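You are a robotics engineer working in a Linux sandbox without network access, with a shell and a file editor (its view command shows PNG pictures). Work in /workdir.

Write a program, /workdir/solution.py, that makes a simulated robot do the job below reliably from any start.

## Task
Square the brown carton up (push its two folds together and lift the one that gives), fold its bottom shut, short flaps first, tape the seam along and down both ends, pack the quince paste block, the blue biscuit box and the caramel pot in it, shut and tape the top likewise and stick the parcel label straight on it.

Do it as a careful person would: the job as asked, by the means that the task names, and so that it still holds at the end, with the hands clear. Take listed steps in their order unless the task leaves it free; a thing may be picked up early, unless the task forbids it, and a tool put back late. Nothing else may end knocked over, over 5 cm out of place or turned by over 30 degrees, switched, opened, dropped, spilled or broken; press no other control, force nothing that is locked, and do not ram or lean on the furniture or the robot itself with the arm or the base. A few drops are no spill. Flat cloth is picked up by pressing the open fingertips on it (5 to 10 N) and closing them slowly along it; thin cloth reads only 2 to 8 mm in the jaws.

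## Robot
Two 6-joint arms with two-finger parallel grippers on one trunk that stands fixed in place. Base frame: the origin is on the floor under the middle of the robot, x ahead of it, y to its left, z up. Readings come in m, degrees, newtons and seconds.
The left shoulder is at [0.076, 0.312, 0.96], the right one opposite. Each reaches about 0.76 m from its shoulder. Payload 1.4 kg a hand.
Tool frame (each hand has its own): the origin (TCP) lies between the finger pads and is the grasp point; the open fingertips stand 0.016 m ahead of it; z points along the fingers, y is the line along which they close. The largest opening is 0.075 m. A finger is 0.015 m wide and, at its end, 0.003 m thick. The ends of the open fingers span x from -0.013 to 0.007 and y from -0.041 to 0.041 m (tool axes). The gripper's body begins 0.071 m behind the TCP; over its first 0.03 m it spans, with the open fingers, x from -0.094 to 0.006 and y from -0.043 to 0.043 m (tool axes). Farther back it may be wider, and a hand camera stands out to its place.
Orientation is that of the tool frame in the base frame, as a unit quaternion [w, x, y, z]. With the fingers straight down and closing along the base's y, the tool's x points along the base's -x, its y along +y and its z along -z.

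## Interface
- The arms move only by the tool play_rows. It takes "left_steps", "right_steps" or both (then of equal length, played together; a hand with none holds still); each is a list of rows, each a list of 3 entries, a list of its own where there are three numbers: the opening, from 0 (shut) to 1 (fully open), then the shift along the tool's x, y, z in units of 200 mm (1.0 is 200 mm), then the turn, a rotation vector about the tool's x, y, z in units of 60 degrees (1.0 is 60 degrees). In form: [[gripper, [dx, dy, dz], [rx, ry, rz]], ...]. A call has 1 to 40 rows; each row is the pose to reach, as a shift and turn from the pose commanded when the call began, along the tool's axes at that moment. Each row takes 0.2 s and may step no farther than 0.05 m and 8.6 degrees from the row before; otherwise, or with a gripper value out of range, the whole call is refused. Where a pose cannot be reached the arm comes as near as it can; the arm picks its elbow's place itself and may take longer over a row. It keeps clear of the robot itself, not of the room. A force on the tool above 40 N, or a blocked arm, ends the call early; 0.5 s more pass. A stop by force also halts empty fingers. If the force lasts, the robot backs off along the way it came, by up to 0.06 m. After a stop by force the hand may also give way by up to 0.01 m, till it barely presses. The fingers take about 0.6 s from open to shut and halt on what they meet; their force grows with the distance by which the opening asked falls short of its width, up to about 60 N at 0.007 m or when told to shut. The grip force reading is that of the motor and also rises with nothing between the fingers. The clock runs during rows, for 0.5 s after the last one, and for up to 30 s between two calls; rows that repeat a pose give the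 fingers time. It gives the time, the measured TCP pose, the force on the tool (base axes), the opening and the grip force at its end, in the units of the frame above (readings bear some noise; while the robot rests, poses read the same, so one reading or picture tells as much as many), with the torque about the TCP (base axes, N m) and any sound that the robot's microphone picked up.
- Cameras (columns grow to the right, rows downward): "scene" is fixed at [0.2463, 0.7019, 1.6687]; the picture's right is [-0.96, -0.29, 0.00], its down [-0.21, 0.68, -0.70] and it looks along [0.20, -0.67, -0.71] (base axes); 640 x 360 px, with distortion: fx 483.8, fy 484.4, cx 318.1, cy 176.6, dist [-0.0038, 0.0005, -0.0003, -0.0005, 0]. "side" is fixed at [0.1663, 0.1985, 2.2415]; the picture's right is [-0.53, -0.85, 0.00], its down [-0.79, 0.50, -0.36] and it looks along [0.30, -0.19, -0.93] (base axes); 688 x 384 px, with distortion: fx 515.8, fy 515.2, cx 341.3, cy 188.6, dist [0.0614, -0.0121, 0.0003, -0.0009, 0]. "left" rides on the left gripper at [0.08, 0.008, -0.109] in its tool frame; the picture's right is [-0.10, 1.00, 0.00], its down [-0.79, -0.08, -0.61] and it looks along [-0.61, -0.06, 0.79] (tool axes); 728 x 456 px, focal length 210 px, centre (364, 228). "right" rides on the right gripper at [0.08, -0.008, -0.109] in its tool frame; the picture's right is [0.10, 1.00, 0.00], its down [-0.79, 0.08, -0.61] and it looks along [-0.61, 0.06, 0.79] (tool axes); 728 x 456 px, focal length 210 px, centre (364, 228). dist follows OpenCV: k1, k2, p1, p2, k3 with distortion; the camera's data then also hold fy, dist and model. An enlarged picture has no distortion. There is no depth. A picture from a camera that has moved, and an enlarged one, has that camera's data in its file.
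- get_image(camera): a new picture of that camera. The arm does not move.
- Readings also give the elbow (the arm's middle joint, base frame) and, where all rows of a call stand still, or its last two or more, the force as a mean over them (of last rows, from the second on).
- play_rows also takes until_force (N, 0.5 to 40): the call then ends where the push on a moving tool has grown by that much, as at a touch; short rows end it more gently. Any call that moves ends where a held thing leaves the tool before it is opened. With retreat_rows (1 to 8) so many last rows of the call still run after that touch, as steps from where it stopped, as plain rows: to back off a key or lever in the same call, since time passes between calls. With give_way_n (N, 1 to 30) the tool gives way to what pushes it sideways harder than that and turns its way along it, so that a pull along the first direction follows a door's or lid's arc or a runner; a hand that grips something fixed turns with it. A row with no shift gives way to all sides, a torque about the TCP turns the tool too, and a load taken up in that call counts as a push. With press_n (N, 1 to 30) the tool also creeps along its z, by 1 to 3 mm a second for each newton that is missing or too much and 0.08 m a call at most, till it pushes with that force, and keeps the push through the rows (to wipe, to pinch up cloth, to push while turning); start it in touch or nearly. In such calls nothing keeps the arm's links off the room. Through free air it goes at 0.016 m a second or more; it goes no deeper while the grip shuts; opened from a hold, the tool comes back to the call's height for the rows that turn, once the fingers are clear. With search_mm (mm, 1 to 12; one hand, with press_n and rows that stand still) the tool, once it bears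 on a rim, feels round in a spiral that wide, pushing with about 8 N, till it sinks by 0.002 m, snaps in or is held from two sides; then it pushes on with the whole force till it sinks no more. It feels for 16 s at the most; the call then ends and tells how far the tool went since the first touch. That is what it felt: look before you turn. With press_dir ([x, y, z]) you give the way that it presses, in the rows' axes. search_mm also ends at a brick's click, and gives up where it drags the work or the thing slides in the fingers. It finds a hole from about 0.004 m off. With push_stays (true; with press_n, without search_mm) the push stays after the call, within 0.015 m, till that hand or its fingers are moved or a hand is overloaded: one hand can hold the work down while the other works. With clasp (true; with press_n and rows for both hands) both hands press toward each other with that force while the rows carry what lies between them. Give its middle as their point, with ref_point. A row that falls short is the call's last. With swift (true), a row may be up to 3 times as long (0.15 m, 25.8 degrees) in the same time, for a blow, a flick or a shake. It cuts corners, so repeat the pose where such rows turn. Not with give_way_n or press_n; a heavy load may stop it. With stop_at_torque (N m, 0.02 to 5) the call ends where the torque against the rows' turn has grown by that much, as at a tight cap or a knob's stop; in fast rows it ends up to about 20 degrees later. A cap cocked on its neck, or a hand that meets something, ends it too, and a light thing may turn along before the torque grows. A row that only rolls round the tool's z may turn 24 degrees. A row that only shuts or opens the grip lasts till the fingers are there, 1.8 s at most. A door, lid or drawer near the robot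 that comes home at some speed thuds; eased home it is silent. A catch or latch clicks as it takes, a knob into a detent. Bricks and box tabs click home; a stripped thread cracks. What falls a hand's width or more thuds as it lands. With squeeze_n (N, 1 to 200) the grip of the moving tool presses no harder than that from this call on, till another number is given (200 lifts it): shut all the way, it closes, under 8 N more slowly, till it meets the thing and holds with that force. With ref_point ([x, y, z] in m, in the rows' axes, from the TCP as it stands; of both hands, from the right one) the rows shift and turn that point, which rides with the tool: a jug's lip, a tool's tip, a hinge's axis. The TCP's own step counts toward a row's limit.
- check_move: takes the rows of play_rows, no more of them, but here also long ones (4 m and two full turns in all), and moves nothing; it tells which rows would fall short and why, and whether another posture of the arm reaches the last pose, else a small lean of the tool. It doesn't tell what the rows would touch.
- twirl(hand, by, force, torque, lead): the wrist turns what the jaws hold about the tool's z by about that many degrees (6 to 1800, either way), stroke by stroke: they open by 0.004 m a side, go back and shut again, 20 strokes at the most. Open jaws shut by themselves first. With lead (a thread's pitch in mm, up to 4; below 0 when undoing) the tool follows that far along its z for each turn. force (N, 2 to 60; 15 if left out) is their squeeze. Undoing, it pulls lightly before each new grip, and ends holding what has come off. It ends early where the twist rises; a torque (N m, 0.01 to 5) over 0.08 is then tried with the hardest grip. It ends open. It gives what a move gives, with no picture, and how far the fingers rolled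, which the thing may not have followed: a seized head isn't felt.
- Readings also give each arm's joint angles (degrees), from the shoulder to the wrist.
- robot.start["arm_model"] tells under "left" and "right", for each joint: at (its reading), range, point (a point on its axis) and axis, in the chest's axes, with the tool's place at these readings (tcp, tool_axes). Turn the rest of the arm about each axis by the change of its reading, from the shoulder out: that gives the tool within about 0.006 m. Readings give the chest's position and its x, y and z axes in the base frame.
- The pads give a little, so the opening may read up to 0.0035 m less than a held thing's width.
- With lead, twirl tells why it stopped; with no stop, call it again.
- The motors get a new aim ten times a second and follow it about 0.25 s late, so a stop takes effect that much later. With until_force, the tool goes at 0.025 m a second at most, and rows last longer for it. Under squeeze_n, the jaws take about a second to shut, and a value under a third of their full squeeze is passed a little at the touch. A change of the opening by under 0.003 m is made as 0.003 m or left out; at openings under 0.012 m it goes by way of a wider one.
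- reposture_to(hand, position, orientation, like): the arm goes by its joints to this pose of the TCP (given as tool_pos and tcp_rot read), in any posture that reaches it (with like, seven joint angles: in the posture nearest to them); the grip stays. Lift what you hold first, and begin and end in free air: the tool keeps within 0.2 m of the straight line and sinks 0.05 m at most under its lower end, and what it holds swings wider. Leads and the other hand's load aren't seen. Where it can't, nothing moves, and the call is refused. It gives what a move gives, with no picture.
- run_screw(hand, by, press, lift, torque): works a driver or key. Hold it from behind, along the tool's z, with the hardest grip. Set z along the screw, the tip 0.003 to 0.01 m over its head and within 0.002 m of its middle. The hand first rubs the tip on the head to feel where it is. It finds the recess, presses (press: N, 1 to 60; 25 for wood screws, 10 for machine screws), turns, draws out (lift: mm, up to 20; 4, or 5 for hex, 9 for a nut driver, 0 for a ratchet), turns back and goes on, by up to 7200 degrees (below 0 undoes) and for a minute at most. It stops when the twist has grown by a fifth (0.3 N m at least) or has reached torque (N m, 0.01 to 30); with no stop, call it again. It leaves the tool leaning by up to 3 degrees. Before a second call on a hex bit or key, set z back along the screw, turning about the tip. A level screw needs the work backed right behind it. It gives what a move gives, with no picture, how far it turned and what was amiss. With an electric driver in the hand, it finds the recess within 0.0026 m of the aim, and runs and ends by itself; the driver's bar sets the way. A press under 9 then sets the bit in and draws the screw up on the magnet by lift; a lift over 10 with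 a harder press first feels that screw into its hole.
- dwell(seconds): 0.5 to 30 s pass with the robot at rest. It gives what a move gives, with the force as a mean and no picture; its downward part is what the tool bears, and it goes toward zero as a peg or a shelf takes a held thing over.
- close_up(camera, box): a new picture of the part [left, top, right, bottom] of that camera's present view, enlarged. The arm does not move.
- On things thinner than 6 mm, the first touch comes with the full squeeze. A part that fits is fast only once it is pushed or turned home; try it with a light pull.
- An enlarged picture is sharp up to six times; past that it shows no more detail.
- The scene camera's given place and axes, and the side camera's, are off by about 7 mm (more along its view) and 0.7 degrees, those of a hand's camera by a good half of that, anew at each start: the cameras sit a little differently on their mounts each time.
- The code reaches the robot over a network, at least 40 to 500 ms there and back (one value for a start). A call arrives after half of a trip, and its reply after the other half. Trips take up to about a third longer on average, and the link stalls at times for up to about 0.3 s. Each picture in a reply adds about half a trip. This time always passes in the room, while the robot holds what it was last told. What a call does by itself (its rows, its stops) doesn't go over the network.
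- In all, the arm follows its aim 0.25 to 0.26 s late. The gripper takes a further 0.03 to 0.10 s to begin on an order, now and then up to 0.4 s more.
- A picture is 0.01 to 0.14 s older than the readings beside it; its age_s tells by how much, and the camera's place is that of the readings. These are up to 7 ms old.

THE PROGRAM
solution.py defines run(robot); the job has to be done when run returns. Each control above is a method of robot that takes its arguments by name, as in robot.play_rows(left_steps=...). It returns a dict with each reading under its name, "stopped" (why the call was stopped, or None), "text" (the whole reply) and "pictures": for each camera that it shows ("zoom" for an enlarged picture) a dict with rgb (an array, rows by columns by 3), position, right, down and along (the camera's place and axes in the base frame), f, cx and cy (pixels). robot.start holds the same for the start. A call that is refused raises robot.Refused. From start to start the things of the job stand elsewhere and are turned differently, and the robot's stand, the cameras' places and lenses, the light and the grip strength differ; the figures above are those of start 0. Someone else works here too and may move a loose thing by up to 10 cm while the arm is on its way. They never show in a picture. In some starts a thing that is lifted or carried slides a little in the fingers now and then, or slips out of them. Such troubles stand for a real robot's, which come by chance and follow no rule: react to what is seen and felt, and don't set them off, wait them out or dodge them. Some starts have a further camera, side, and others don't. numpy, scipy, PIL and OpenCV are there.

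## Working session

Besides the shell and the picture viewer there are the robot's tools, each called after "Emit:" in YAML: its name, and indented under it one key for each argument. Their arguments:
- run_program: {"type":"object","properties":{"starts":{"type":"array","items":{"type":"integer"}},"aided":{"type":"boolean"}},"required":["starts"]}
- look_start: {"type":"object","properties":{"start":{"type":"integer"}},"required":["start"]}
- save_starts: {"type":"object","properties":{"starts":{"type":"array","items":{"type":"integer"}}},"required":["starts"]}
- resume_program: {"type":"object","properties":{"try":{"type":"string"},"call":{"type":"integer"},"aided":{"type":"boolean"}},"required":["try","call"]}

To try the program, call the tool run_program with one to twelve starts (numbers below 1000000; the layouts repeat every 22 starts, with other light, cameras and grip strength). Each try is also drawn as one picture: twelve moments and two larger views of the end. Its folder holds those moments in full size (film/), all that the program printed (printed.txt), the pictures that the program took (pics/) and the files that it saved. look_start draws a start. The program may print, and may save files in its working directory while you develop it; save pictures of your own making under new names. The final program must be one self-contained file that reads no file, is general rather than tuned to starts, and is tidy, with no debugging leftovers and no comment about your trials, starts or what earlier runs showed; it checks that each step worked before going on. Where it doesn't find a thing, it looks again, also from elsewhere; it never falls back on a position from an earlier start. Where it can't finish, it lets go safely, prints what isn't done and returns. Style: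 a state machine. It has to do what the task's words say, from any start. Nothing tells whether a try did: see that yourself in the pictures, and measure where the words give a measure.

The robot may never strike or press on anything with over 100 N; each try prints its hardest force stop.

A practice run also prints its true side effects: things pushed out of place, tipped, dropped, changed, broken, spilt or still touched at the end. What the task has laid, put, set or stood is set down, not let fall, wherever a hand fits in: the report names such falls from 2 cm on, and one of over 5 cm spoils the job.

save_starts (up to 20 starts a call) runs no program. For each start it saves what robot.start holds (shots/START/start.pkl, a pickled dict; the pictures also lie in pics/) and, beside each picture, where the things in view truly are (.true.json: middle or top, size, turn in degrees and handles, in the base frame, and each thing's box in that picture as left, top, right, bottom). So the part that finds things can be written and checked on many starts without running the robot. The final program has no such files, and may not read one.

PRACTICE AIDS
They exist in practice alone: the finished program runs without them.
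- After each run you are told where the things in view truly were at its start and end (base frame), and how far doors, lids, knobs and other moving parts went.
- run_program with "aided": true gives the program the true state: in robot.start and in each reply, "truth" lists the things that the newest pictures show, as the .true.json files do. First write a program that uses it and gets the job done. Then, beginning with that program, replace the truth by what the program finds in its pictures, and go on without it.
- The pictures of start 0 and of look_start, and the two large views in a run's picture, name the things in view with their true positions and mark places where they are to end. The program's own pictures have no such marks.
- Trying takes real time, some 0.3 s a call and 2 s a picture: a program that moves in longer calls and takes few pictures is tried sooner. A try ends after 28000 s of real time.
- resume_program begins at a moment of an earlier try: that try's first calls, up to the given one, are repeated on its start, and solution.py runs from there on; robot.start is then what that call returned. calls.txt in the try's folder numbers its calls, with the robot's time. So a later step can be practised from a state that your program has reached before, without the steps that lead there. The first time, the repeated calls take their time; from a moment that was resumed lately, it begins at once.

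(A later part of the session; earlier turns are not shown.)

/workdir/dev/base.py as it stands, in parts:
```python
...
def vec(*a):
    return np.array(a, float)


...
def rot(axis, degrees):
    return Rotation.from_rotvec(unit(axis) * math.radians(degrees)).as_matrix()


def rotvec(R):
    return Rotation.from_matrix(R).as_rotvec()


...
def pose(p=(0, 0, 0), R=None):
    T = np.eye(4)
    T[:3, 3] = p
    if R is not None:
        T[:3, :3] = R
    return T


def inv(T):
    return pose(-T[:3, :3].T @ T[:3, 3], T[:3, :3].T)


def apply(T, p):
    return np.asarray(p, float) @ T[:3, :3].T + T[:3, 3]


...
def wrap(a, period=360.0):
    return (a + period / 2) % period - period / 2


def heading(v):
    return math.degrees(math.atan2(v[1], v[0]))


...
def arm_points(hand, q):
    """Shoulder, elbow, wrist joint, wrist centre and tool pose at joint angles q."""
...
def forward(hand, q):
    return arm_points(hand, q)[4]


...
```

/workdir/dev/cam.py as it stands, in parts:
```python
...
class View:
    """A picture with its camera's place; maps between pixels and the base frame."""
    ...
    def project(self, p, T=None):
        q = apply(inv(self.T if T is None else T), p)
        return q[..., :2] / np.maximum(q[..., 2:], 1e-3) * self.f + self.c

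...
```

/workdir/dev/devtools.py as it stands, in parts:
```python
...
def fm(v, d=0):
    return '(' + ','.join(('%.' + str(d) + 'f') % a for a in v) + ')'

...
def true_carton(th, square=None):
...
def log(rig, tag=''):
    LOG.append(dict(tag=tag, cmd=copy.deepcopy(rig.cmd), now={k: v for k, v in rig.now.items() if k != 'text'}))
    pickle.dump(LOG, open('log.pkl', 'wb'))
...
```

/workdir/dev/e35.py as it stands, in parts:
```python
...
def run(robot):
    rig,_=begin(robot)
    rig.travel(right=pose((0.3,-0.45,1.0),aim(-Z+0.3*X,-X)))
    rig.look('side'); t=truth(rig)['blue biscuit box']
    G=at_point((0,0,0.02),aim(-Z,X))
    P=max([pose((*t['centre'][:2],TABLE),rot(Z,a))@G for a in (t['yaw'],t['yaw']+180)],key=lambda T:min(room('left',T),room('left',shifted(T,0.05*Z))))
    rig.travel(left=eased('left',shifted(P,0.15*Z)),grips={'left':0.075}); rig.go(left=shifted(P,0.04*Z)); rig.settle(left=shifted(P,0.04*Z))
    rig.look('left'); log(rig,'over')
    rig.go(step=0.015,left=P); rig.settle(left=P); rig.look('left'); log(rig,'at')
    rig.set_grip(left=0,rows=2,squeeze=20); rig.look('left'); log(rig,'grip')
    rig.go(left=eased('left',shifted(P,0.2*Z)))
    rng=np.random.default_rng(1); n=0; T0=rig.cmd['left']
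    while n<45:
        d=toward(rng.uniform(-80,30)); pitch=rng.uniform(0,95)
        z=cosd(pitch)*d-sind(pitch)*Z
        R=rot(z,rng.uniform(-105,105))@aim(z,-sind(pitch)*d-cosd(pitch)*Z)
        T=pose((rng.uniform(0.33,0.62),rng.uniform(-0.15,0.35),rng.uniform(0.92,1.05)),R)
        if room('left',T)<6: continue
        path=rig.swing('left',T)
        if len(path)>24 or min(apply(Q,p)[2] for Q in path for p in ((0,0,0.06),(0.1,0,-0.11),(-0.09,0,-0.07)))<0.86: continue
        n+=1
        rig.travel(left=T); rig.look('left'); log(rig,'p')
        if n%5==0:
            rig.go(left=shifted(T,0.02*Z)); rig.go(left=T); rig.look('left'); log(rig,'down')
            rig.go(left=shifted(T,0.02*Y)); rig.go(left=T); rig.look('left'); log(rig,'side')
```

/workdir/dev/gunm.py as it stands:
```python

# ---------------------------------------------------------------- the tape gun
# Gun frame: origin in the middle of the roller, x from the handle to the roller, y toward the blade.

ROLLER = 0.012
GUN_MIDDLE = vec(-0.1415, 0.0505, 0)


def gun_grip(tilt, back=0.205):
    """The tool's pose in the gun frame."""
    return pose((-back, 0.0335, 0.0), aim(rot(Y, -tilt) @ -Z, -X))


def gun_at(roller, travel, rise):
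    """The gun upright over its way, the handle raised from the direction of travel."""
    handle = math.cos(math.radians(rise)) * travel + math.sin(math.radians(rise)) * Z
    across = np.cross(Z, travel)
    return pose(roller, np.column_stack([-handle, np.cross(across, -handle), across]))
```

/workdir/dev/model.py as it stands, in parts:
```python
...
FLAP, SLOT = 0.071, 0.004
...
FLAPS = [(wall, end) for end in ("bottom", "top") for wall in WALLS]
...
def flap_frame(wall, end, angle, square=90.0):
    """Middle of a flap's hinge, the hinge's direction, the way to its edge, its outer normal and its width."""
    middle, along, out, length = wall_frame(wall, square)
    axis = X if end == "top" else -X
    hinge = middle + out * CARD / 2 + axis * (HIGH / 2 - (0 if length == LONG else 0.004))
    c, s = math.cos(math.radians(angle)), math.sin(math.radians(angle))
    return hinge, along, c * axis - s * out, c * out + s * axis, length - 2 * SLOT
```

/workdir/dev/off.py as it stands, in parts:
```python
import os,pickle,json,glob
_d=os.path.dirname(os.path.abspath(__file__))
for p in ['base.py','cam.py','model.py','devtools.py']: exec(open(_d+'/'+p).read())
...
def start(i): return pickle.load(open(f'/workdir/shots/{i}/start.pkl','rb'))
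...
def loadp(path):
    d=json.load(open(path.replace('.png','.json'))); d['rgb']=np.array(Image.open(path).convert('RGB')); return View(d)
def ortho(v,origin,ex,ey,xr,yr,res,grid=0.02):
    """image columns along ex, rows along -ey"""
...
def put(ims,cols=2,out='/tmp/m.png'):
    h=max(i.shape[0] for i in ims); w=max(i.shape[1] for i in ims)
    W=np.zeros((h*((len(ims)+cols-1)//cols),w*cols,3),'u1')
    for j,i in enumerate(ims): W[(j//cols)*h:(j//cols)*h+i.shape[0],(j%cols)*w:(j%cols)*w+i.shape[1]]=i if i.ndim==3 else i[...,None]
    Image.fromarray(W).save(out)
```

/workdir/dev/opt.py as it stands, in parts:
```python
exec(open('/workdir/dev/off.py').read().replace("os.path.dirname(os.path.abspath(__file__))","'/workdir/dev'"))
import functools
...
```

```bash
cd /workdir; cat > /tmp/a.py <<'E'
exec(open('/workdir/dev/off.py').read().replace("os.path.dirname(os.path.abspath(__file__))","'/workdir/dev'"))
L=pickle.load(open('/workdir/runs/052_start20/log.pkl','rb'))
D=[]
for l in L[2:]:
    th={t['name']:t for t in l['now']['truth']}; t=th['blue biscuit box']; q=np.delete(l['now']['left_joint angles'],2)
    T=forward('left',q)
    D.append((q,t,l['tag']))
    if len(D)<14: print(l['tag'],fm(q),fm(1000*(T[:3,3]-l['now']['left_tool_pos']),1),fm(1000*apply(inv(T),t['centre']),0),t['yaw'],t['tilt'],'%.0f'%math.degrees(math.acos(-T[2,2])),'%.0f'%heading(T[:3,0]),l['now']['left_opening'],{k:v for k,v in t.items() if k not in('name','centre','yaw','tilt','box')})
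def fit(model,n,name):
    def res(x,split=False):
        B=pose(x[:3],Rotation.from_rotvec(x[3:6]).as_matrix()@np.diag([1,-1,-1.])); P=[];A=[]
        for q,t,_ in D:
            S=model(q,x[6:])@B
            P.append((S[:3,3]-t['centre'])*1000)
            A.append([math.degrees(math.acos(np.clip(S[2,2],-1,1)))-t['tilt'], wrap(heading(S[:3,0])-t['yaw'],180)*math.hypot(S[0,0],S[1,0])*(t['tilt']<60)])
        if split: return np.array(P),np.array(A)
        return np.r_[np.ravel(P),np.ravel(A),x[6:]*0.05]
    r=least_squares(res,np.zeros(6+n)); P,A=res(r.x,True)
    print(name,'rms',fm(np.sqrt((P**2).mean(0)),2),fm(np.sqrt((A**2).mean(0)),2),'B',fm(r.x[:3]*1000,1),fm(np.degrees(r.x[3:6]),1),'x',fm(r.x[6:],2)); return P,A
fit(lambda q,x:forward('left',q),0,'none')
fit(lambda q,x:forward('left',q+np.r_[x,0]),5,'offsets')
def grav(q):
    pts=arm_points('left',q); tau=np.zeros(6)
    def U(q):
        s,e,j,w,T=arm_points('left',q); return 9.81*(1.5*(s[2]+e[2])/2+1.0*(e[2]+j[2])/2+0.4*(j[2]+w[2])/2+0.9*apply(T,(-0.03,0,-0.1))[2])
    return np.array([(U(q+0.01*np.eye(6)[i])-U(q))/math.radians(0.01) for i in range(6)])
Gs={tuple(q):grav(q) for q,_,_ in D}
P,A=fit(lambda q,x:forward('left',q+np.r_[x[:5],0]-np.r_[0,x[5:10]]*Gs[tuple(q)]),10,'off+flex')
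P,A=fit(lambda q,x:forward('left',q+np.r_[x[:5],0]-np.r_[0,x[5:10]]*Gs[tuple(q)]-np.r_[0,x[10:15]]*np.tanh(Gs[tuple(q)]/0.1)),15,'off+flex+play')
P,A=fit(lambda q,x:forward('left',q+np.r_[x[:5],0]-np.r_[0,x[5:10]]*Gs[tuple(q)]+x[10:16]*np.sin(np.radians(q))+x[16:22]*np.cos(np.radians(q))),22,'off+flex+ecc')
for (q,t,tag),p,a in zip(D,P,A): print(tag,fm(q),fm(p,1),fm(a,1),fm(Gs[tuple(q)],1))
E
python3 /tmp/a.py
```

```text
grip (21,65,53,62,90,53) (-0.1,0.3,-0.2) (-0,0,12) 33.0 0 0 -148 0.0465 {'size': [0.11, 0.05, 0.042], 'foot_top_z': [0.74, 0.782]}
p (29,-26,134,30,120,18) (-0.4,0.1,-0.3) (1,-0,9) -4.0 50 50 174 0.0465 {'size': [0.11, 0.05, 0.042], 'foot_top_z': [0.92, 1.037]}
p (24,-14,127,8,60,-68) (-0.1,0.0,-0.2) (-2,-2,9) -127.0 63 63 52 0.0465 {'size': [0.11, 0.05, 0.042], 'foot_top_z': [0.973, 1.088]}
p (16,8,120,-24,83,-27) (-0.1,-0.1,-0.1) (-0,-1,8) -86.0 76 76 92 0.0465 {'size': [0.11, 0.05, 0.042], 'foot_top_z': [0.96, 1.088]}
p (12,-2,99,64,56,-49) (0.2,-0.1,-0.3) (1,-2,10) -63.0 38 39 116 0.0465 {'size': [0.11, 0.05, 0.042], 'foot_top_z': [0.965, 1.07]}
p (36,2,123,-7,109,-62) (-0.3,-0.4,0.3) (2,-1,9) -96.0 64 64 83 0.0465 {'size': [0.11, 0.05, 0.042], 'foot_top_z': [0.959, 1.051]}
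down (36,2,123,-7,109,-62) (0.0,-0.1,0.3) (1,-1,9) -96.0 64 64 83 0.0465 {'size': [0.11, 0.05, 0.042], 'foot_top_z': [0.959, 1.052]}
side (36,2,124,-8,109,-62) (-0.0,0.1,-0.3) (1,-1,9) -96.0 64 63 83 0.0465 {'size': [0.11, 0.05, 0.042], 'foot_top_z': [0.957, 1.049]}
p (-15,28,112,-22,19,-99) (0.1,-0.3,-0.6) (1,1,8) -145.0 82 81 34 0.0465 {'size': [0.11, 0.05, 0.042], 'foot_top_z': [0.929, 1.016]}
p (-13,26,130,-63,27,-32) (-0.1,-0.4,0.1) (-1,0,9) -136.0 88 88 44 0.0465 {'size': [0.11, 0.05, 0.042], 'foot_top_z': [0.886, 1.008]}
p (40,-14,113,50,130,28) (0.1,-0.1,0.1) (1,-1,9) -9.0 48 49 170 0.0465 {'size': [0.11, 0.05, 0.042], 'foot_top_z': [0.965, 1.083]}
p (13,21,86,67,92,-10) (-0.0,-0.1,-0.3) (1,-1,10) -22.0 6 6 157 0.0465 {'size': [0.11, 0.05, 0.042], 'foot_top_z': [0.907, 0.962]}
p (64,24,124,-34,163,-46) (0.1,-0.0,0.0) (1,-1,10) -76.0 84 83 103 0.0465 {'size': [0.11, 0.05, 0.042], 'foot_top_z': [0.911, 1.003]}
none rms (4.19,4.00,6.38) (0.84,0.50) B (6.2,-0.8,17.6) (-0.1,-1.0,-0.8) x ()
offsets rms (4.15,3.85,6.10) (0.91,0.49) B (5.7,-0.3,15.5) (0.1,-1.2,-1.0) x (0.31,0.49,-0.28,0.06,0.37)
off+flex rms (3.89,3.84,5.44) (0.99,0.47) B (4.8,-0.9,15.4) (0.1,-1.0,-0.9) x (0.15,-0.61,-3.18,0.00,0.12,0.12,0.67,-0.39,-1.29,-4.14)
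off+flex+play rms (3.89,3.86,5.41) (1.00,0.47) B (4.5,-1.0,15.0) (0.1,-1.1,-0.9) x (0.13,-0.21,-1.64,0.06,0.09,0.12,0.67,-0.54,0.60,-32.18,-0.21,-1.65,0.12,-0.58,3.26)
off+flex+ecc rms (3.80,3.71,5.27) (1.07,0.65) B (6.0,-1.1,15.1) (0.1,-0.9,-1.5) x (-1.42,-4.23,-2.23,0.10,-1.44,0.50,0.52,-0.03,1.44,-3.80,0.94,-2.03,-0.57,0.41,1.80,-0.46,1.43,1.82,-0.31,-0.73,-1.28,-0.80)
grip (21,65,53,62,90,53) (-3.8,-4.6,-4.4) (1.3,-0.6) (0.0,-11.4,-4.2,0.1,-0.1,-0.0)
p (29,-26,134,30,120,18) (1.1,1.3,-4.4) (1.5,-0.8) (0.0,-1.8,-5.2,-0.8,0.2,-0.0)
p (24,-14,127,8,60,-68) (6.1,-2.2,-6.0) (1.0,-0.0) (0.0,-3.6,-5.5,-1.1,-0.1,-0.1)
p (16,8,120,-24,83,-27) (6.5,-1.0,-10.7) (1.2,-0.0) (0.0,-6.4,-5.4,-1.3,-0.0,-0.1)
p (12,-2,99,64,56,-49) (-0.6,-0.6,-5.2) (1.9,0.6) (0.0,-4.5,-4.8,-0.4,-0.2,0.0)
p (36,2,123,-7,109,-62) (5.9,1.5,-4.4) (-0.0,-0.0) (0.0,-5.6,-5.3,-1.1,0.1,-0.1)
down (36,2,123,-7,109,-62) (5.9,2.3,-5.0) (0.1,-0.0) (0.0,-5.6,-5.3,-1.1,0.1,-0.1)
side (36,2,124,-8,109,-62) (6.2,2.3,-5.5) (-0.1,-0.0) (0.0,-5.6,-5.3,-1.1,0.1,-0.1)
p (-15,28,112,-22,19,-99) (6.1,-4.4,-4.1) (0.4,-0.0) (0.0,-8.2,-4.6,-1.0,-0.2,-0.1)
p (-13,26,130,-63,27,-32) (5.2,-4.3,-2.7) (1.4,-0.0) (0.0,-7.3,-3.8,-1.1,-0.0,-0.1)
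p (40,-14,113,50,130,28) (0.9,2.4,-4.3) (1.9,-0.7) (0.0,-3.1,-5.0,-0.6,0.3,-0.0)
p (13,21,86,67,92,-10) (-2.3,2.4,-5.4) (0.7,-0.2) (0.0,-7.3,-4.5,-0.0,0.0,-0.0)
p (64,24,124,-34,163,-46) (5.4,2.7,-0.2) (-0.2,-0.0) (0.0,-7.2,-4.0,-0.8,0.2,-0.1)
down (64,24,124,-35,163,-46) (4.5,2.3,-0.3) (-0.1,-0.0) (0.0,-7.1,-3.9,-0.8,0.2,-0.1)
side (64,24,125,-35,163,-46) (5.0,2.4,-0.5) (-0.0,-0.0) (-0.0,-7.1,-3.9,-0.8,0.2,-0.1)
p (66,4,129,-8,148,51) (6.4,-1.7,-4.3) (1.4,0.0) (-0.0,-5.4,-4.8,-0.9,0.3,0.0)
p (37,22,91,48,113,-17) (2.0,3.3,-5.4) (-0.2,-0.9) (0.0,-7.7,-4.7,-0.3,0.2,-0.1)
p (21,-8,149,-36,107,29) (5.6,-1.8,-3.6) (2.1,0.0) (0.0,-3.8,-4.8,-1.3,0.0,0.0)
p (35,39,54,77,93,-28) (-1.4,2.4,-5.8) (0.1,-0.7) (0.0,-9.5,-4.5,-0.1,0.1,-0.0)
p (24,12,118,-11,49,27) (-1.4,-6.3,-4.6) (2.1,0.0) (0.0,-6.6,-5.0,-1.0,-0.2,0.1)
down (24,11,118,-11,49,27) (-1.4,-6.9,-5.4) (1.6,0.0) (0.0,-6.5,-5.1,-1.0,-0.2,0.1)
side (23,11,119,-12,49,27) (-2.6,-6.8,-6.2) (1.4,0.0) (0.0,-6.5,-5.0,-1.0,-0.2,0.1)
p (16,48,38,52,57,26) (-1.7,-7.8,-11.1) (0.8,1.0) (0.0,-10.9,-5.0,-0.8,-0.3,0.1)
p (37,31,52,76,100,19) (-0.8,1.4,-6.5) (0.9,-0.9) (0.0,-8.6,-4.5,-0.4,0.1,-0.0)
p (-22,19,102,37,56,48) (3.1,-3.5,-4.0) (-0.5,1.6) (0.0,-7.2,-4.7,-0.4,-0.4,0.1)
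p (24,13,112,6,136,-42) (2.9,2.9,-4.6) (-0.1,-0.0) (0.0,-6.8,-5.0,-0.8,0.3,-0.1)
p (27,31,68,65,87,87) (0.4,-2.7,-3.7) (-0.8,0.4) (0.0,-8.9,-4.8,-0.4,-0.2,0.0)
down (27,32,67,65,87,87) (0.8,-2.8,-3.2) (-0.3,0.3) (0.0,-9.0,-4.8,-0.4,-0.2,0.0)
side (27,31,67,65,86,87) (0.4,-2.2,-3.1) (-0.7,0.3) (0.0,-8.9,-4.8,-0.4,-0.2,0.0)
p (-12,6,112,36,26,-73) (1.6,-1.5,0.8) (2.3,-0.0) (0.0,-5.6,-4.8,-0.5,-0.4,-0.0)
p (13,12,99,52,99,5) (1.8,-0.7,-1.2) (1.0,-0.8) (0.0,-6.3,-4.7,-0.3,0.1,-0.0)
p (32,24,91,2,49,-53) (-0.7,-5.8,-6.1) (1.3,-0.0) (0.0,-8.7,-5.5,-1.1,-0.1,-0.1)
p (24,49,56,42,66,43) (0.5,1.4,-1.5) (-0.7,-0.8) (0.0,-11.0,-5.1,-0.6,-0.3,0.1)
p (9,24,92,12,30,31) (1.8,8.0,3.1) (0.2,-0.0) (0.0,-8.3,-5.1,-0.7,-0.3,0.1)
down (9,23,92,12,30,31) (1.6,8.3,2.1) (0.4,-0.0) (-0.0,-8.2,-5.1,-0.8,-0.3,0.1)
side (9,23,93,12,30,31) (1.2,6.3,2.5) (0.6,-0.0) (0.0,-8.2,-5.1,-0.8,-0.3,0.1)
p (22,35,86,14,55,56) (0.4,4.0,1.2) (0.7,-1.7) (0.0,-9.6,-5.1,-0.8,-0.3,0.1)
p (46,55,40,62,96,84) (1.3,4.7,6.1) (-1.2,-0.4) (0.0,-11.4,-4.9,-0.5,-0.1,0.0)
p (23,48,62,26,66,-15) (-1.3,1.8,2.1) (-1.2,0.0) (0.0,-11.2,-5.3,-0.8,-0.2,0.0)
p (9,31,125,-56,110,87) (-6.5,3.4,5.6) (1.1,0.0) (0.0,-8.1,-4.1,-1.4,0.0,0.1)
p (14,48,61,31,52,-2) (-0.6,1.6,3.1) (-0.8,-1.1) (0.0,-11.0,-5.1,-0.7,-0.3,0.1)
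down (14,49,59,33,52,-3) (-1.1,1.4,2.9) (-1.0,-0.6) (0.0,-11.1,-5.1,-0.7,-0.3,0.1)
side (14,49,60,33,52,-3) (-0.6,1.0,2.2) (-0.5,-0.8) (0.0,-11.1,-5.1,-0.7,-0.3,0.1)
p (-0,27,68,56,85,89) (-1.5,6.3,3.1) (-1.0,0.2) (0.0,-8.6,-5.1,-0.7,-0.2,0.1)
p (28,22,81,43,77,-29) (-0.7,-2.2,6.2) (-1.6,0.4) (0.0,-8.1,-5.1,-0.7,-0.1,-0.0)
p (59,28,77,71,135,13) (-1.8,-6.8,10.3) (-1.3,0.4) (0.0,-8.1,-4.4,0.0,0.4,-0.1)
p (11,22,100,-6,90,21) (-3.3,1.4,1.3) (-0.9,-0.0) (0.0,-8.3,-5.4,-1.2,-0.0,0.0)
p (46,15,85,46,87,-67) (-3.7,-0.9,7.0) (-1.5,0.9) (0.0,-7.3,-5.2,-0.7,0.1,-0.1)
down (45,15,86,46,87,-67) (-2.7,-0.3,7.9) (-0.5,1.0) (0.0,-7.2,-5.2,-0.7,0.1,-0.1)
side (46,14,86,46,87,-68) (-3.9,-1.2,6.8) (-0.9,0.5) (0.0,-7.1,-5.2,-0.7,0.1,-0.1)
p (49,50,66,-5,139,-49) (-9.7,-6.9,-2.6) (-1.4,0.0) (0.0,-11.4,-5.4,-1.0,0.2,-0.1)
p (16,10,115,-2,52,-19) (-1.7,4.4,4.5) (-0.7,-0.0) (0.0,-6.5,-5.2,-1.0,-0.2,0.0)
p (15,30,87,30,60,-11) (1.4,2.4,5.9) (-1.1,0.1) (0.0,-8.9,-4.9,-0.6,-0.2,0.0)
p (10,17,129,-48,111,-66) (-7.1,-5.5,2.3) (-0.1,0.0) (0.0,-6.9,-4.6,-1.3,0.0,-0.1)
p (22,30,69,42,62,-17) (-1.2,-0.8,4.5) (-0.7,0.2) (0.0,-9.2,-5.2,-0.7,-0.2,0.0)
down (22,31,69,42,62,-17) (0.0,0.7,4.1) (-0.9,0.3) (0.0,-9.2,-5.2,-0.7,-0.2,0.0)
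side (22,30,70,41,62,-17) (-0.3,-0.0,3.9) (-0.7,0.1) (0.0,-9.1,-5.2,-0.7,-0.2,0.0)
p (42,25,77,25,77,-17) (0.6,3.3,3.0) (-1.4,0.5) (0.0,-8.8,-5.5,-1.0,-0.1,-0.0)
p (30,38,74,28,71,3) (0.5,2.8,2.9) (-1.2,-0.7) (0.0,-10.0,-5.2,-0.8,-0.1,0.0)
p (-9,-15,115,36,90,47) (-3.1,3.9,9.2) (-0.7,-0.5) (0.0,-3.3,-5.3,-0.9,-0.1,0.1)
p (57,8,115,5,131,-18) (-5.7,-2.5,6.7) (-1.4,0.0) (0.0,-6.2,-5.1,-0.9,0.3,-0.1)
p (28,-15,160,-19,83,-103) (-6.7,0.9,9.5) (0.5,1.8) (0.0,-2.4,-4.5,-1.1,0.0,-0.1)
down (28,-16,160,-18,83,-103) (-7.3,1.4,9.4) (0.5,1.9) (0.0,-2.4,-4.5,-1.1,0.0,-0.1)
side (28,-16,161,-19,83,-104) (-7.8,-0.5,9.0) (1.1,1.7) (0.0,-2.3,-4.5,-1.1,0.0,-0.1)
```

```bash
cd /workdir; cat > /tmp/b.py <<'E'
exec(open('/tmp/a.py').read().split("def fit")[0].replace("if len(D)<14: print","if 0: print"))
print(' '.join(fm(1000*apply(inv(forward('left',q)),t['centre'])) for q,t,_ in D))
src=open('/tmp/a.py').read()
exec("def fit"+src.split("def fit")[1].split("fit(lambda")[0])
exec("def grav"+src.split("def grav")[1].split("P,A=fit")[0])
ALL=D
for D in (ALL[1:29],ALL[36:]):
    fit(lambda q,x:forward('left',q),0,'none')
    fit(lambda q,x:forward('left',q+np.r_[x,0]),5,'offsets')
    fit(lambda q,x:forward('left',q+np.r_[x[:5],0]-np.r_[0,x[5:10]]*Gs[tuple(q)]),10,'off+flex')
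E
python3 /tmp/b.py
```

```text
(-0,0,12) (1,-0,9) (-2,-2,9) (-0,-1,8) (1,-2,10) (2,-1,9) (1,-1,9) (1,-1,9) (1,1,8) (-1,0,9) (1,-1,9) (1,-1,10) (1,-1,10) (1,-1,11) (1,-1,10) (3,-1,8) (2,-2,10) (1,-1,8) (2,-1,12) (4,-1,11) (3,-2,10) (2,-2,10) (2,1,10) (3,-2,11) (1,1,9) (2,-0,10) (4,0,16) (5,1,16) (5,0,16) (5,-1,14) (6,0,14) (7,-2,14) (9,0,21) (12,-1,25) (11,-2,25) (11,-1,24) (10,1,24) (12,2,28) (11,-2,25) (11,0,23) (11,1,24) (11,1,24) (11,1,23) (10,1,25) (12,-1,24) (11,-3,26) (11,0,23) (9,-3,26) (9,-4,26) (10,-3,25) (12,-2,26) (9,-3,24) (11,-1,25) (10,0,24) (12,1,24) (11,-1,25) (11,-0,24) (11,-5,26) (11,-2,25) (10,1,23) (10,-2,24) (8,-1,23) (8,-0,24) (10,-0,23)
none rms (1.31,1.26,2.17) (0.35,0.15) B (1.6,-0.8,10.3) (-0.4,0.3,-0.9) x ()
offsets rms (0.93,1.28,1.97) (0.33,0.14) B (1.5,0.2,9.9) (-0.5,0.5,-1.0) x (0.09,-0.08,0.37,-0.49,-0.24)
off+flex rms (0.74,1.17,1.51) (0.42,0.14) B (1.6,-0.1,9.4) (-0.5,0.7,-0.9) x (0.01,-0.71,-0.89,-0.36,-0.41,0.10,0.29,-0.54,-0.51,-2.78)
none rms (1.36,1.20,1.40) (0.44,0.26) B (10.5,-0.9,24.6) (-0.3,-2.0,-0.7) x ()
offsets rms (0.99,1.09,1.15) (0.51,0.31) B (9.9,-0.3,23.8) (-0.4,-2.0,-0.7) x (-0.05,0.09,0.21,-0.19,-0.35)
off+flex rms (0.73,1.09,0.79) (0.54,0.30) B (9.8,-0.5,25.5) (-0.3,-2.1,-0.7) x (-0.07,-0.95,0.22,-0.33,-0.37,0.07,0.07,0.16,1.25,3.17)
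```

```bash
cd /workdir; ls runs/052_start0/pics | head -8; cat > /tmp/a.py <<'E'
exec(open('/workdir/dev/off.py').read().replace("os.path.dirname(os.path.abspath(__file__))","'/workdir/dev'"))
import sys
def boxes(im,v,th):
    for n,t in th.items():
        if 'carton' in n or 'size' not in t: continue
        if 'biscuit' in n: continue
        s=vec(*t['size'])/2; R=rot(Z,t['yaw']); c=np.array(t['centre'])
        P=np.array([c+R@(s*(a,b,k)) for k in (1,-1) for a,b in ((1,1),(1,-1),(-1,-1),(-1,1))])
        if (apply(inv(v.T),P)[:,2]<0.03).any(): continue
        uv=v.project(P); cv2.polylines(im,[np.int32(uv[:4]*16)],True,(0,255,0),1,cv2.LINE_AA,4)
    C,sq,fl=true_carton(th)
    for w,e in FLAPS:
        if w in ('back','left'):
            h,a,d,n,wd=flap_frame(w,e,0,sq); P=apply(C,[h+a*wd/2,h+a*wd/2+d*FLAP,h-a*wd/2+d*FLAP,h-a*wd/2])
            if (apply(inv(v.T),P)[:,2]<0.03).any(): continue
            cv2.polylines(im,[np.int32(v.project(P)*16)],True,(255,255,0),1,cv2.LINE_AA,4)
ims=[]
for s in (0,20):
    fs=sorted(glob.glob(f'/workdir/runs/052_start{s}/pics/*_left.png'))
    L=pickle.load(open(f'/workdir/runs/052_start{s}/log.pkl','rb')); th={}
    for l in L: th.update({t['name']:t for t in l['now']['truth']})
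    for k in (0,6,13):
        v=loadp(fs[k]); im=v.rgb.copy(); boxes(im,v,th); ims.append(im)
put([ims[i] for i in (0,3,1,4,2,5)],2)
E
python3 /tmp/a.py
```

```text
000_left.json
000_left.png
000_right.json
000_right.png
000_scene.json
000_scene.png
000_side.json
000_side.png
```

View /tmp/m.png

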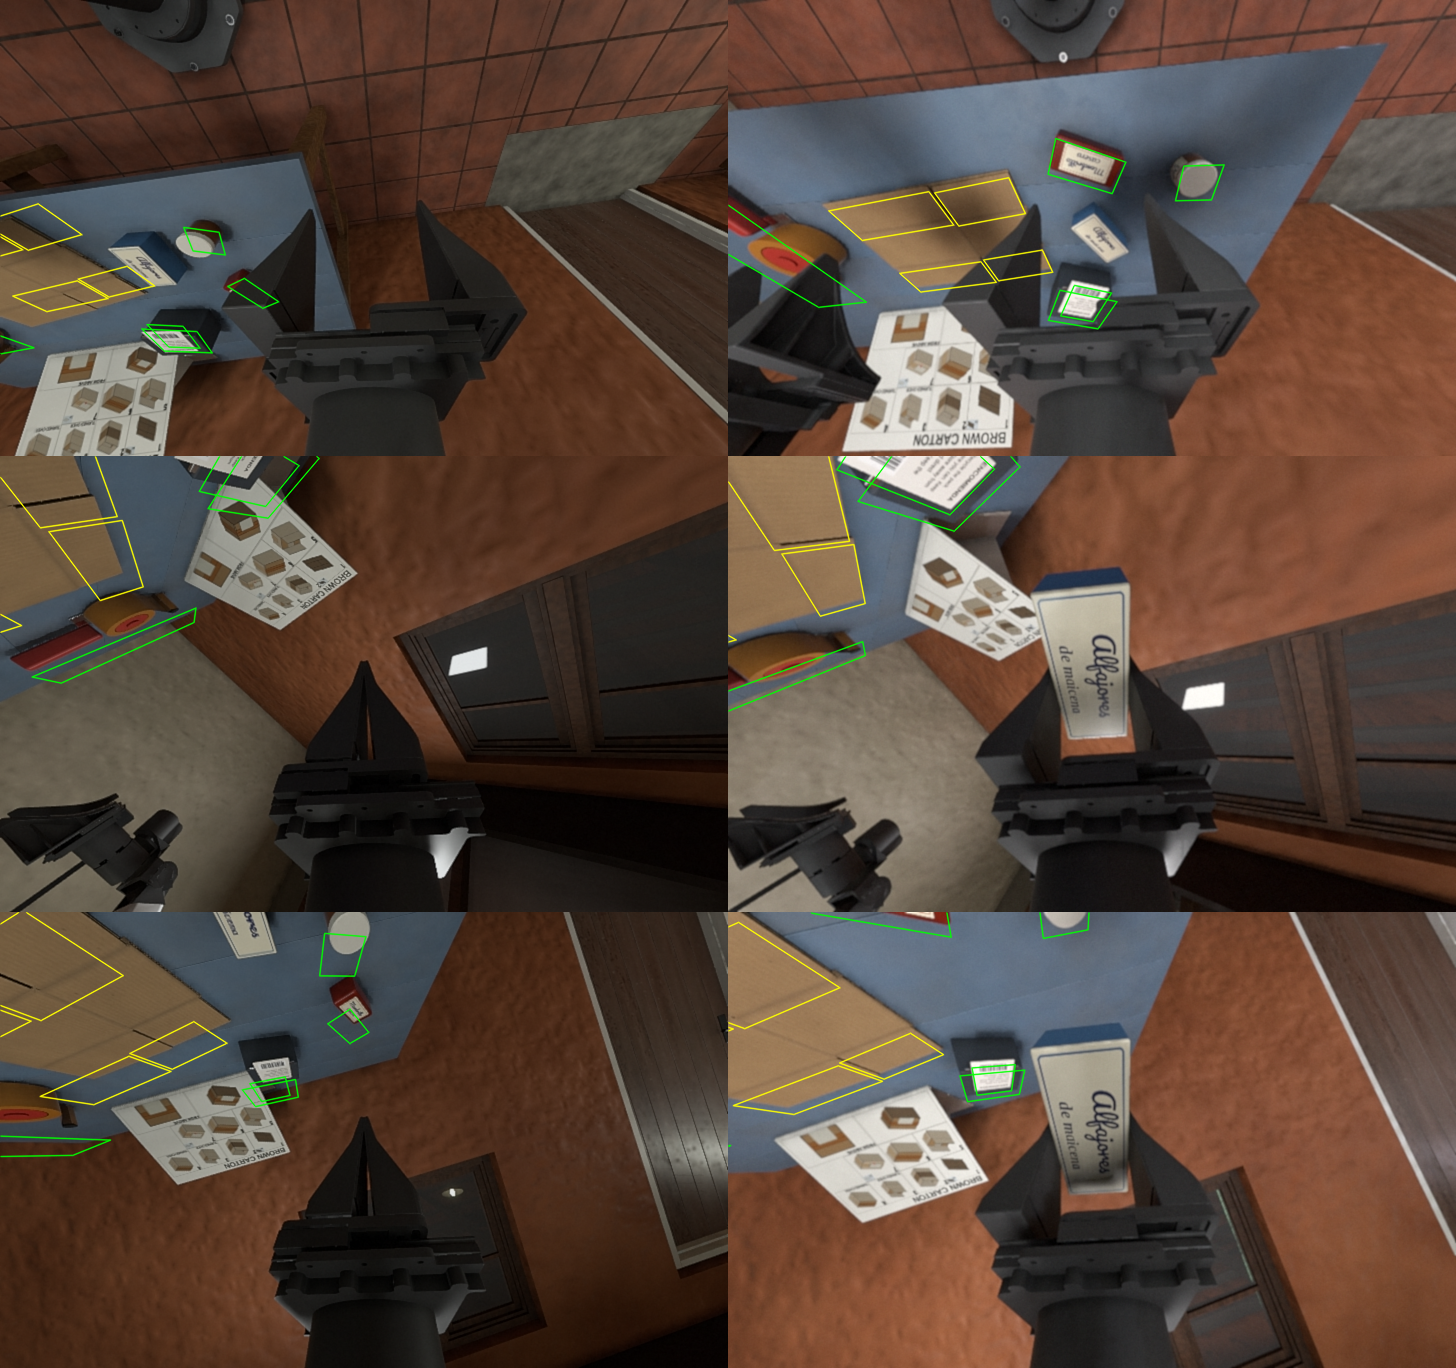

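```bash
cd /workdir; cat > dev/ba1.py <<'E'
exec(open('/workdir/dev/off.py').read().replace("os.path.dirname(os.path.abspath(__file__))","'/workdir/dev'"))
import sys,time
s=int(sys.argv[1])
fs=sorted(glob.glob(f'/workdir/runs/052_start{s}/pics/*_left.png'))[1:]
L=pickle.load(open(f'/workdir/runs/052_start{s}/log.pkl','rb'))
print(len(fs),len(L),cv2.__version__)
V=[loadp(f) for f in fs][3:]; L=L[3:]
Q=[np.delete(l['now']['left_joint angles'],2) for l in L]
G=np.array([v.rgb.astype('f4').mean(2) for v in V]); 
dark=np.percentile(G,90,axis=0)
mask=np.ones(G[0].shape,'u1')*255; mask[190:,230:510]=0
if s==20: mask[100:,290:420]=0
sift=cv2.SIFT_create(2500,contrastThreshold=0.012)
t0=time.time()
F=[]
for v in V:
    g=cv2.createCLAHE(3,(6,4)).apply(cv2.cvtColor(v.rgb,cv2.COLOR_RGB2GRAY))
    k,d=sift.detectAndCompute(g,mask); uv=np.array([p.pt for p in k]); n=np.c_[(uv-v.c)/v.f,np.ones(len(uv))]
    F.append((n/np.linalg.norm(n,axis=1)[:,None],d))
print('sift',time.time()-t0,[len(f[0]) for f in F][:8])
M=[]; bf=cv2.BFMatcher()
for i in range(len(V)):
    for j in range(i):
        if V[i].T[:3,2]@V[j].T[:3,2]<0.6: continue
        m=[a for a,b in bf.knnMatch(F[i][1],F[j][1],k=2) if a.distance<0.7*b.distance]
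        if len(m)<25: continue
        a=F[i][0][[x.queryIdx for x in m]]; b=F[j][0][[x.trainIdx for x in m]]
        E,ok=cv2.findEssentialMat(a[:,:2]/a[:,2:],b[:,:2]/b[:,2:],np.eye(3),cv2.RANSAC,0.999,0.005)
        ok=np.flatnonzero(ok.ravel())
        if len(ok)>=20: ok=ok[np.random.permutation(len(ok))[:60]]; M.append((i,j,a[ok],b[ok]))
print('pairs',len(M),time.time()-t0)
pickle.dump((Q,[v.T for v in V],M,[l['tag'] for l in L]),open(f'/tmp/ba{s}.pkl','wb'))
E
python3 dev/ba1.py 0 & python3 dev/ba1.py 20; wait
cat > dev/ba2.py <<'E'
exec(open('/workdir/dev/off.py').read().replace("os.path.dirname(os.path.abspath(__file__))","'/workdir/dev'"))
import sys
s=int(sys.argv[1]); Q,Ts,M,tags=pickle.load(open(f'/tmp/ba{s}.pkl','rb'))
I=np.concatenate([[i]*len(a) for i,j,a,b in M]); J=np.concatenate([[j]*len(a) for i,j,a,b in M]); A=np.concatenate([m[2] for m in M]); B=np.concatenate([m[3] for m in M])
Ms=[inv(forward('left',q))@T for q,T in zip(Q,Ts)]
print('mount spread',np.std([m[:3,3] for m in Ms],0)*1000,np.std([np.degrees(rotvec(Ms[0][:3,:3].T@m[:3,:3])) for m in Ms],0))
def grav(q):
    def U(q):
        s,e,j,w,T=arm_points('left',q); return 9.81*(1.5*(s[2]+e[2])/2+1.0*(e[2]+j[2])/2+0.4*(j[2]+w[2])/2+0.9*apply(T,(-0.03,0,-0.1))[2])
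    return np.array([(U(q+0.01*np.eye(6)[i])-U(q))/math.radians(0.01) for i in range(6)])
Gs=np.array([grav(q) for q in Q]); Q=np.array(Q)
def epi(T):
    a=np.einsum('nij,nj->ni',T[I,:3,:3],A); b=np.einsum('nij,nj->ni',T[J,:3,:3],B); t=T[I,:3,3]-T[J,:3,3]
    na=np.cross(t,a); nb=np.cross(t,b)
    return np.degrees((na*b).sum(1)/np.sqrt((na**2).sum(1)+(nb**2).sum(1)+1e-8))
far=np.linalg.norm(np.array(Ts)[I,:3,3]-np.array(Ts)[J,:3,3],axis=1)>0.03
def fit(dq,n,name,mount=True):
    def poses(x):
        D=pose(x[:3]*0.001,Rotation.from_rotvec(np.radians(x[3:6])).as_matrix()); d=dq(x[6:])+0*Q
        return np.array([forward('left',q+e)@m@D for q,e,m in zip(Q,d,Ms)])
    x=np.zeros(6+n)
    for sc in (1.0,0.15):
        x=least_squares(lambda x:np.r_[epi(poses(x))[far],x[:6]*(0.02 if mount else 20),x[6:]*0.02],x,loss='cauchy',f_scale=sc,max_nfev=25).x
    e=np.abs(epi(poses(x))[far]); print(name,'median %.3f p80 %.3f'%(np.median(e),np.percentile(e,80)),'mount',fm(x[:6],2),'x',fm(x[6:],2)); return poses(x),x
fit(lambda x:0,0,'mount')
fit(lambda x:np.r_[0,x[:5]],5,'offsets',False)
fit(lambda x:np.r_[0,x[:4],0],4,'offsets+mount')
T,x=fit(lambda x:np.r_[0,x[:4],0]-np.r_[0,x[4:9]]*Gs,9,'off+flex')
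T,x=fit(lambda x:np.r_[0,x[:4],0]-np.r_[0,x[4:9]]*Gs+x[9:15]*np.radians(Q-Q.mean(0)),15,'off+flex+gain')
T,x=fit(lambda x:np.r_[0,x[:4],0]-np.r_[0,x[4:9]]*Gs-np.r_[0,0,0,x[9:12]]*np.tanh(Gs/0.05),12,'off+flex+play')
E
python3 dev/ba2.py 0 > /tmp/o0 & python3 dev/ba2.py 20 > /tmp/o20; wait; cat /tmp/o0 /tmp/o20
```

```text
66 66 4.12.0
sift 6.5983710289001465 [1768, 1676, 1800, 1703, 1556, 1574, 1541, 1572]
pairs 296 48.53805470466614
66 66 4.12.0
sift 6.554718017578125 [1792, 1764, 1904, 1676, 1599, 1606, 1624, 1625]
pairs 666 57.238505363464355
mount spread [0.429  0.4023 0.3434] [0.0789 0.0859 0.0745]
mount median 0.552 p80 1.207 mount (-3.60,4.05,2.34,0.70,0.05,0.84) x ()
offsets median 0.101 p80 0.203 mount (-1.78,-0.00,-4.81,0.02,-0.00,-0.47) x (1.30,-0.38,-5.20,1.56,-0.84)
offsets+mount median 0.101 p80 0.203 mount (0.09,-0.46,-4.90,-0.00,-0.51,0.20) x (1.28,-0.37,-5.20,1.55)
off+flex median 0.081 p80 0.170 mount (1.50,-0.74,-2.96,0.09,-0.62,0.24) x (-0.60,0.57,-4.84,1.48,0.07,0.01,0.30,1.08,0.71)
off+flex+gain median 0.080 p80 0.169 mount (1.46,-0.18,-2.10,0.08,-0.61,0.25) x (0.33,0.19,-4.83,1.48,-0.07,0.11,0.27,1.21,0.15,-0.13,0.64,-0.35,-0.20,0.03,-0.07)
off+flex+play median 0.081 p80 0.170 mount (1.53,-0.69,-2.98,0.10,-0.62,0.24) x (-0.60,0.56,-4.93,1.48,0.07,0.02,0.29,1.06,0.26,0.11,0.01,0.04)
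mount spread [0.2899 0.3179 0.4145] [0.0629 0.0984 0.0788]
mount median 0.103 p80 0.209 mount (-2.38,0.42,0.18,-0.22,0.69,-0.57) x ()
offsets median 0.092 p80 0.189 mount (-0.00,1.63,-0.00,-0.13,0.08,0.00) x (0.96,0.22,-1.01,-0.01,0.89)
offsets+mount median 0.091 p80 0.186 mount (-2.33,1.83,-1.85,-0.12,0.63,-0.69) x (1.02,0.24,-1.08,-0.00)
off+flex median 0.078 p80 0.160 mount (-1.58,1.61,0.87,0.01,0.63,-0.69) x (-0.19,0.61,-0.88,-0.08,0.06,0.03,0.47,1.07,0.42)
off+flex+gain median 0.077 p80 0.157 mount (-1.72,1.25,0.01,0.04,0.64,-0.73) x (0.23,0.58,-1.18,-0.08,0.03,0.05,0.62,0.73,0.89,0.10,0.50,0.29,0.25,-0.10,0.09)
off+flex+play median 0.078 p80 0.158 mount (-1.58,1.57,0.64,-0.03,0.62,-0.70) x (-0.28,0.73,-1.03,-0.06,0.06,0.03,0.45,0.70,0.31,0.10,0.08,0.02)
```

```bash
cd /workdir
ls -l --time-style=full-iso runs/052_start0/solution.py runs/052_start0/film.png runs/052_start20/solution.py runs/052_start20/film.png runs/052_start0/pics/000_left.png runs/052_start20/pics/000_left.png solution.py; nproc; python3 - <<'E'
import pickle
L=pickle.load(open('/workdir/runs/052_start0/log.pkl','rb'))
for l in L[:3]: print(l['tag'],l['now']['t'],[t['centre'] for t in l['now']['truth'] if 'bisc' in t['name']])
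s=pickle.load(open('/workdir/shots/0/start.pkl','rb'))
for j in s['arm_model']['left']['joints'] if 'joints' in s['arm_model']['left'] else s['arm_model']['left']: print(j)
print(list(s))
E
head -12 runs/052_start0/calls.txt
```

```text
-rw-r--r-- 1 agent agent 1495891 1970-01-01 00:00:00.000000000 +0000 runs/052_start0/film.png
-rw-r--r-- 1 agent agent  403202 1970-01-01 00:00:00.000000000 +0000 runs/052_start0/pics/000_left.png
-rw-r--r-- 1 agent agent   56412 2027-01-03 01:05:08.259765428 +0000 runs/052_start0/solution.py
-rw-r--r-- 1 agent agent 1532597 1970-01-01 00:00:00.000000000 +0000 runs/052_start20/film.png
-rw-r--r-- 1 agent agent  426896 1970-01-01 00:00:00.000000000 +0000 runs/052_start20/pics/000_left.png
-rw-r--r-- 1 agent agent   56412 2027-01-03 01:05:07.973136781 +0000 runs/052_start20/solution.py
-rw-r--r-- 1 agent agent   56412 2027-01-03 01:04:41.713113981 +0000 solution.py
2
over 7.1 [[0.439, 0.121, 0.761]]
at 10.1 [[0.407, 0.122, 0.761]]
grip 15.9 [[0.407, 0.122, 0.761]]
at
range
point
axis
slides
tcp
tool_axes
['stopped', 'text', 't', 'left_tool_pos', 'left_tcp_rot', 'left_wrist_force', 'left_moment', 'left_opening', 'left_gripper_force', 'left_joint angles', 'left_elbow', 'right_tool_pos', 'right_tcp_rot', 'right_wrist_force', 'right_moment', 'right_opening', 'right_gripper_force', 'right_joint angles', 'right_elbow', 'chest position', 'chest axes', 'pictures', 'arm_model']
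1 2.4 s play_rows
2 2.5 s get_image
3 5.6 s play_rows
4 7.1 s play_rows
5 7.2 s get_image
6 8.5 s play_rows
7 9.3 s play_rows
8 10.1 s play_rows
9 10.2 s get_image
10 15.9 s play_rows
11 16.0 s get_image
12 18.1 s play_rows
```

```bash
cd /workdir; cat > /tmp/a.py <<'E'
exec(open('/workdir/dev/off.py').read().replace("os.path.dirname(os.path.abspath(__file__))","'/workdir/dev'"))
ims=[]
for i in range(22):
    s=start(i); v=View(s['pictures']['side'])
    im=ortho(v,vec(0,0,0.74),-Y,X,(-0.75,0.95),(0.15,1.1),0.005,0)
    for x in (0.3,0.6): im[int((1.1-x)/0.005),::4]=(255,255,0)
    for y in (-0.3,0,0.3): im[::4,int((0.75-y)/0.005)]=(255,255,0)
    cv2.putText(im,str(i),(3,15),0,0.55,(255,255,255),2); ims.append(im)
put(ims,4)
E
python3 /tmp/a.py
```

```text
(no output)
```

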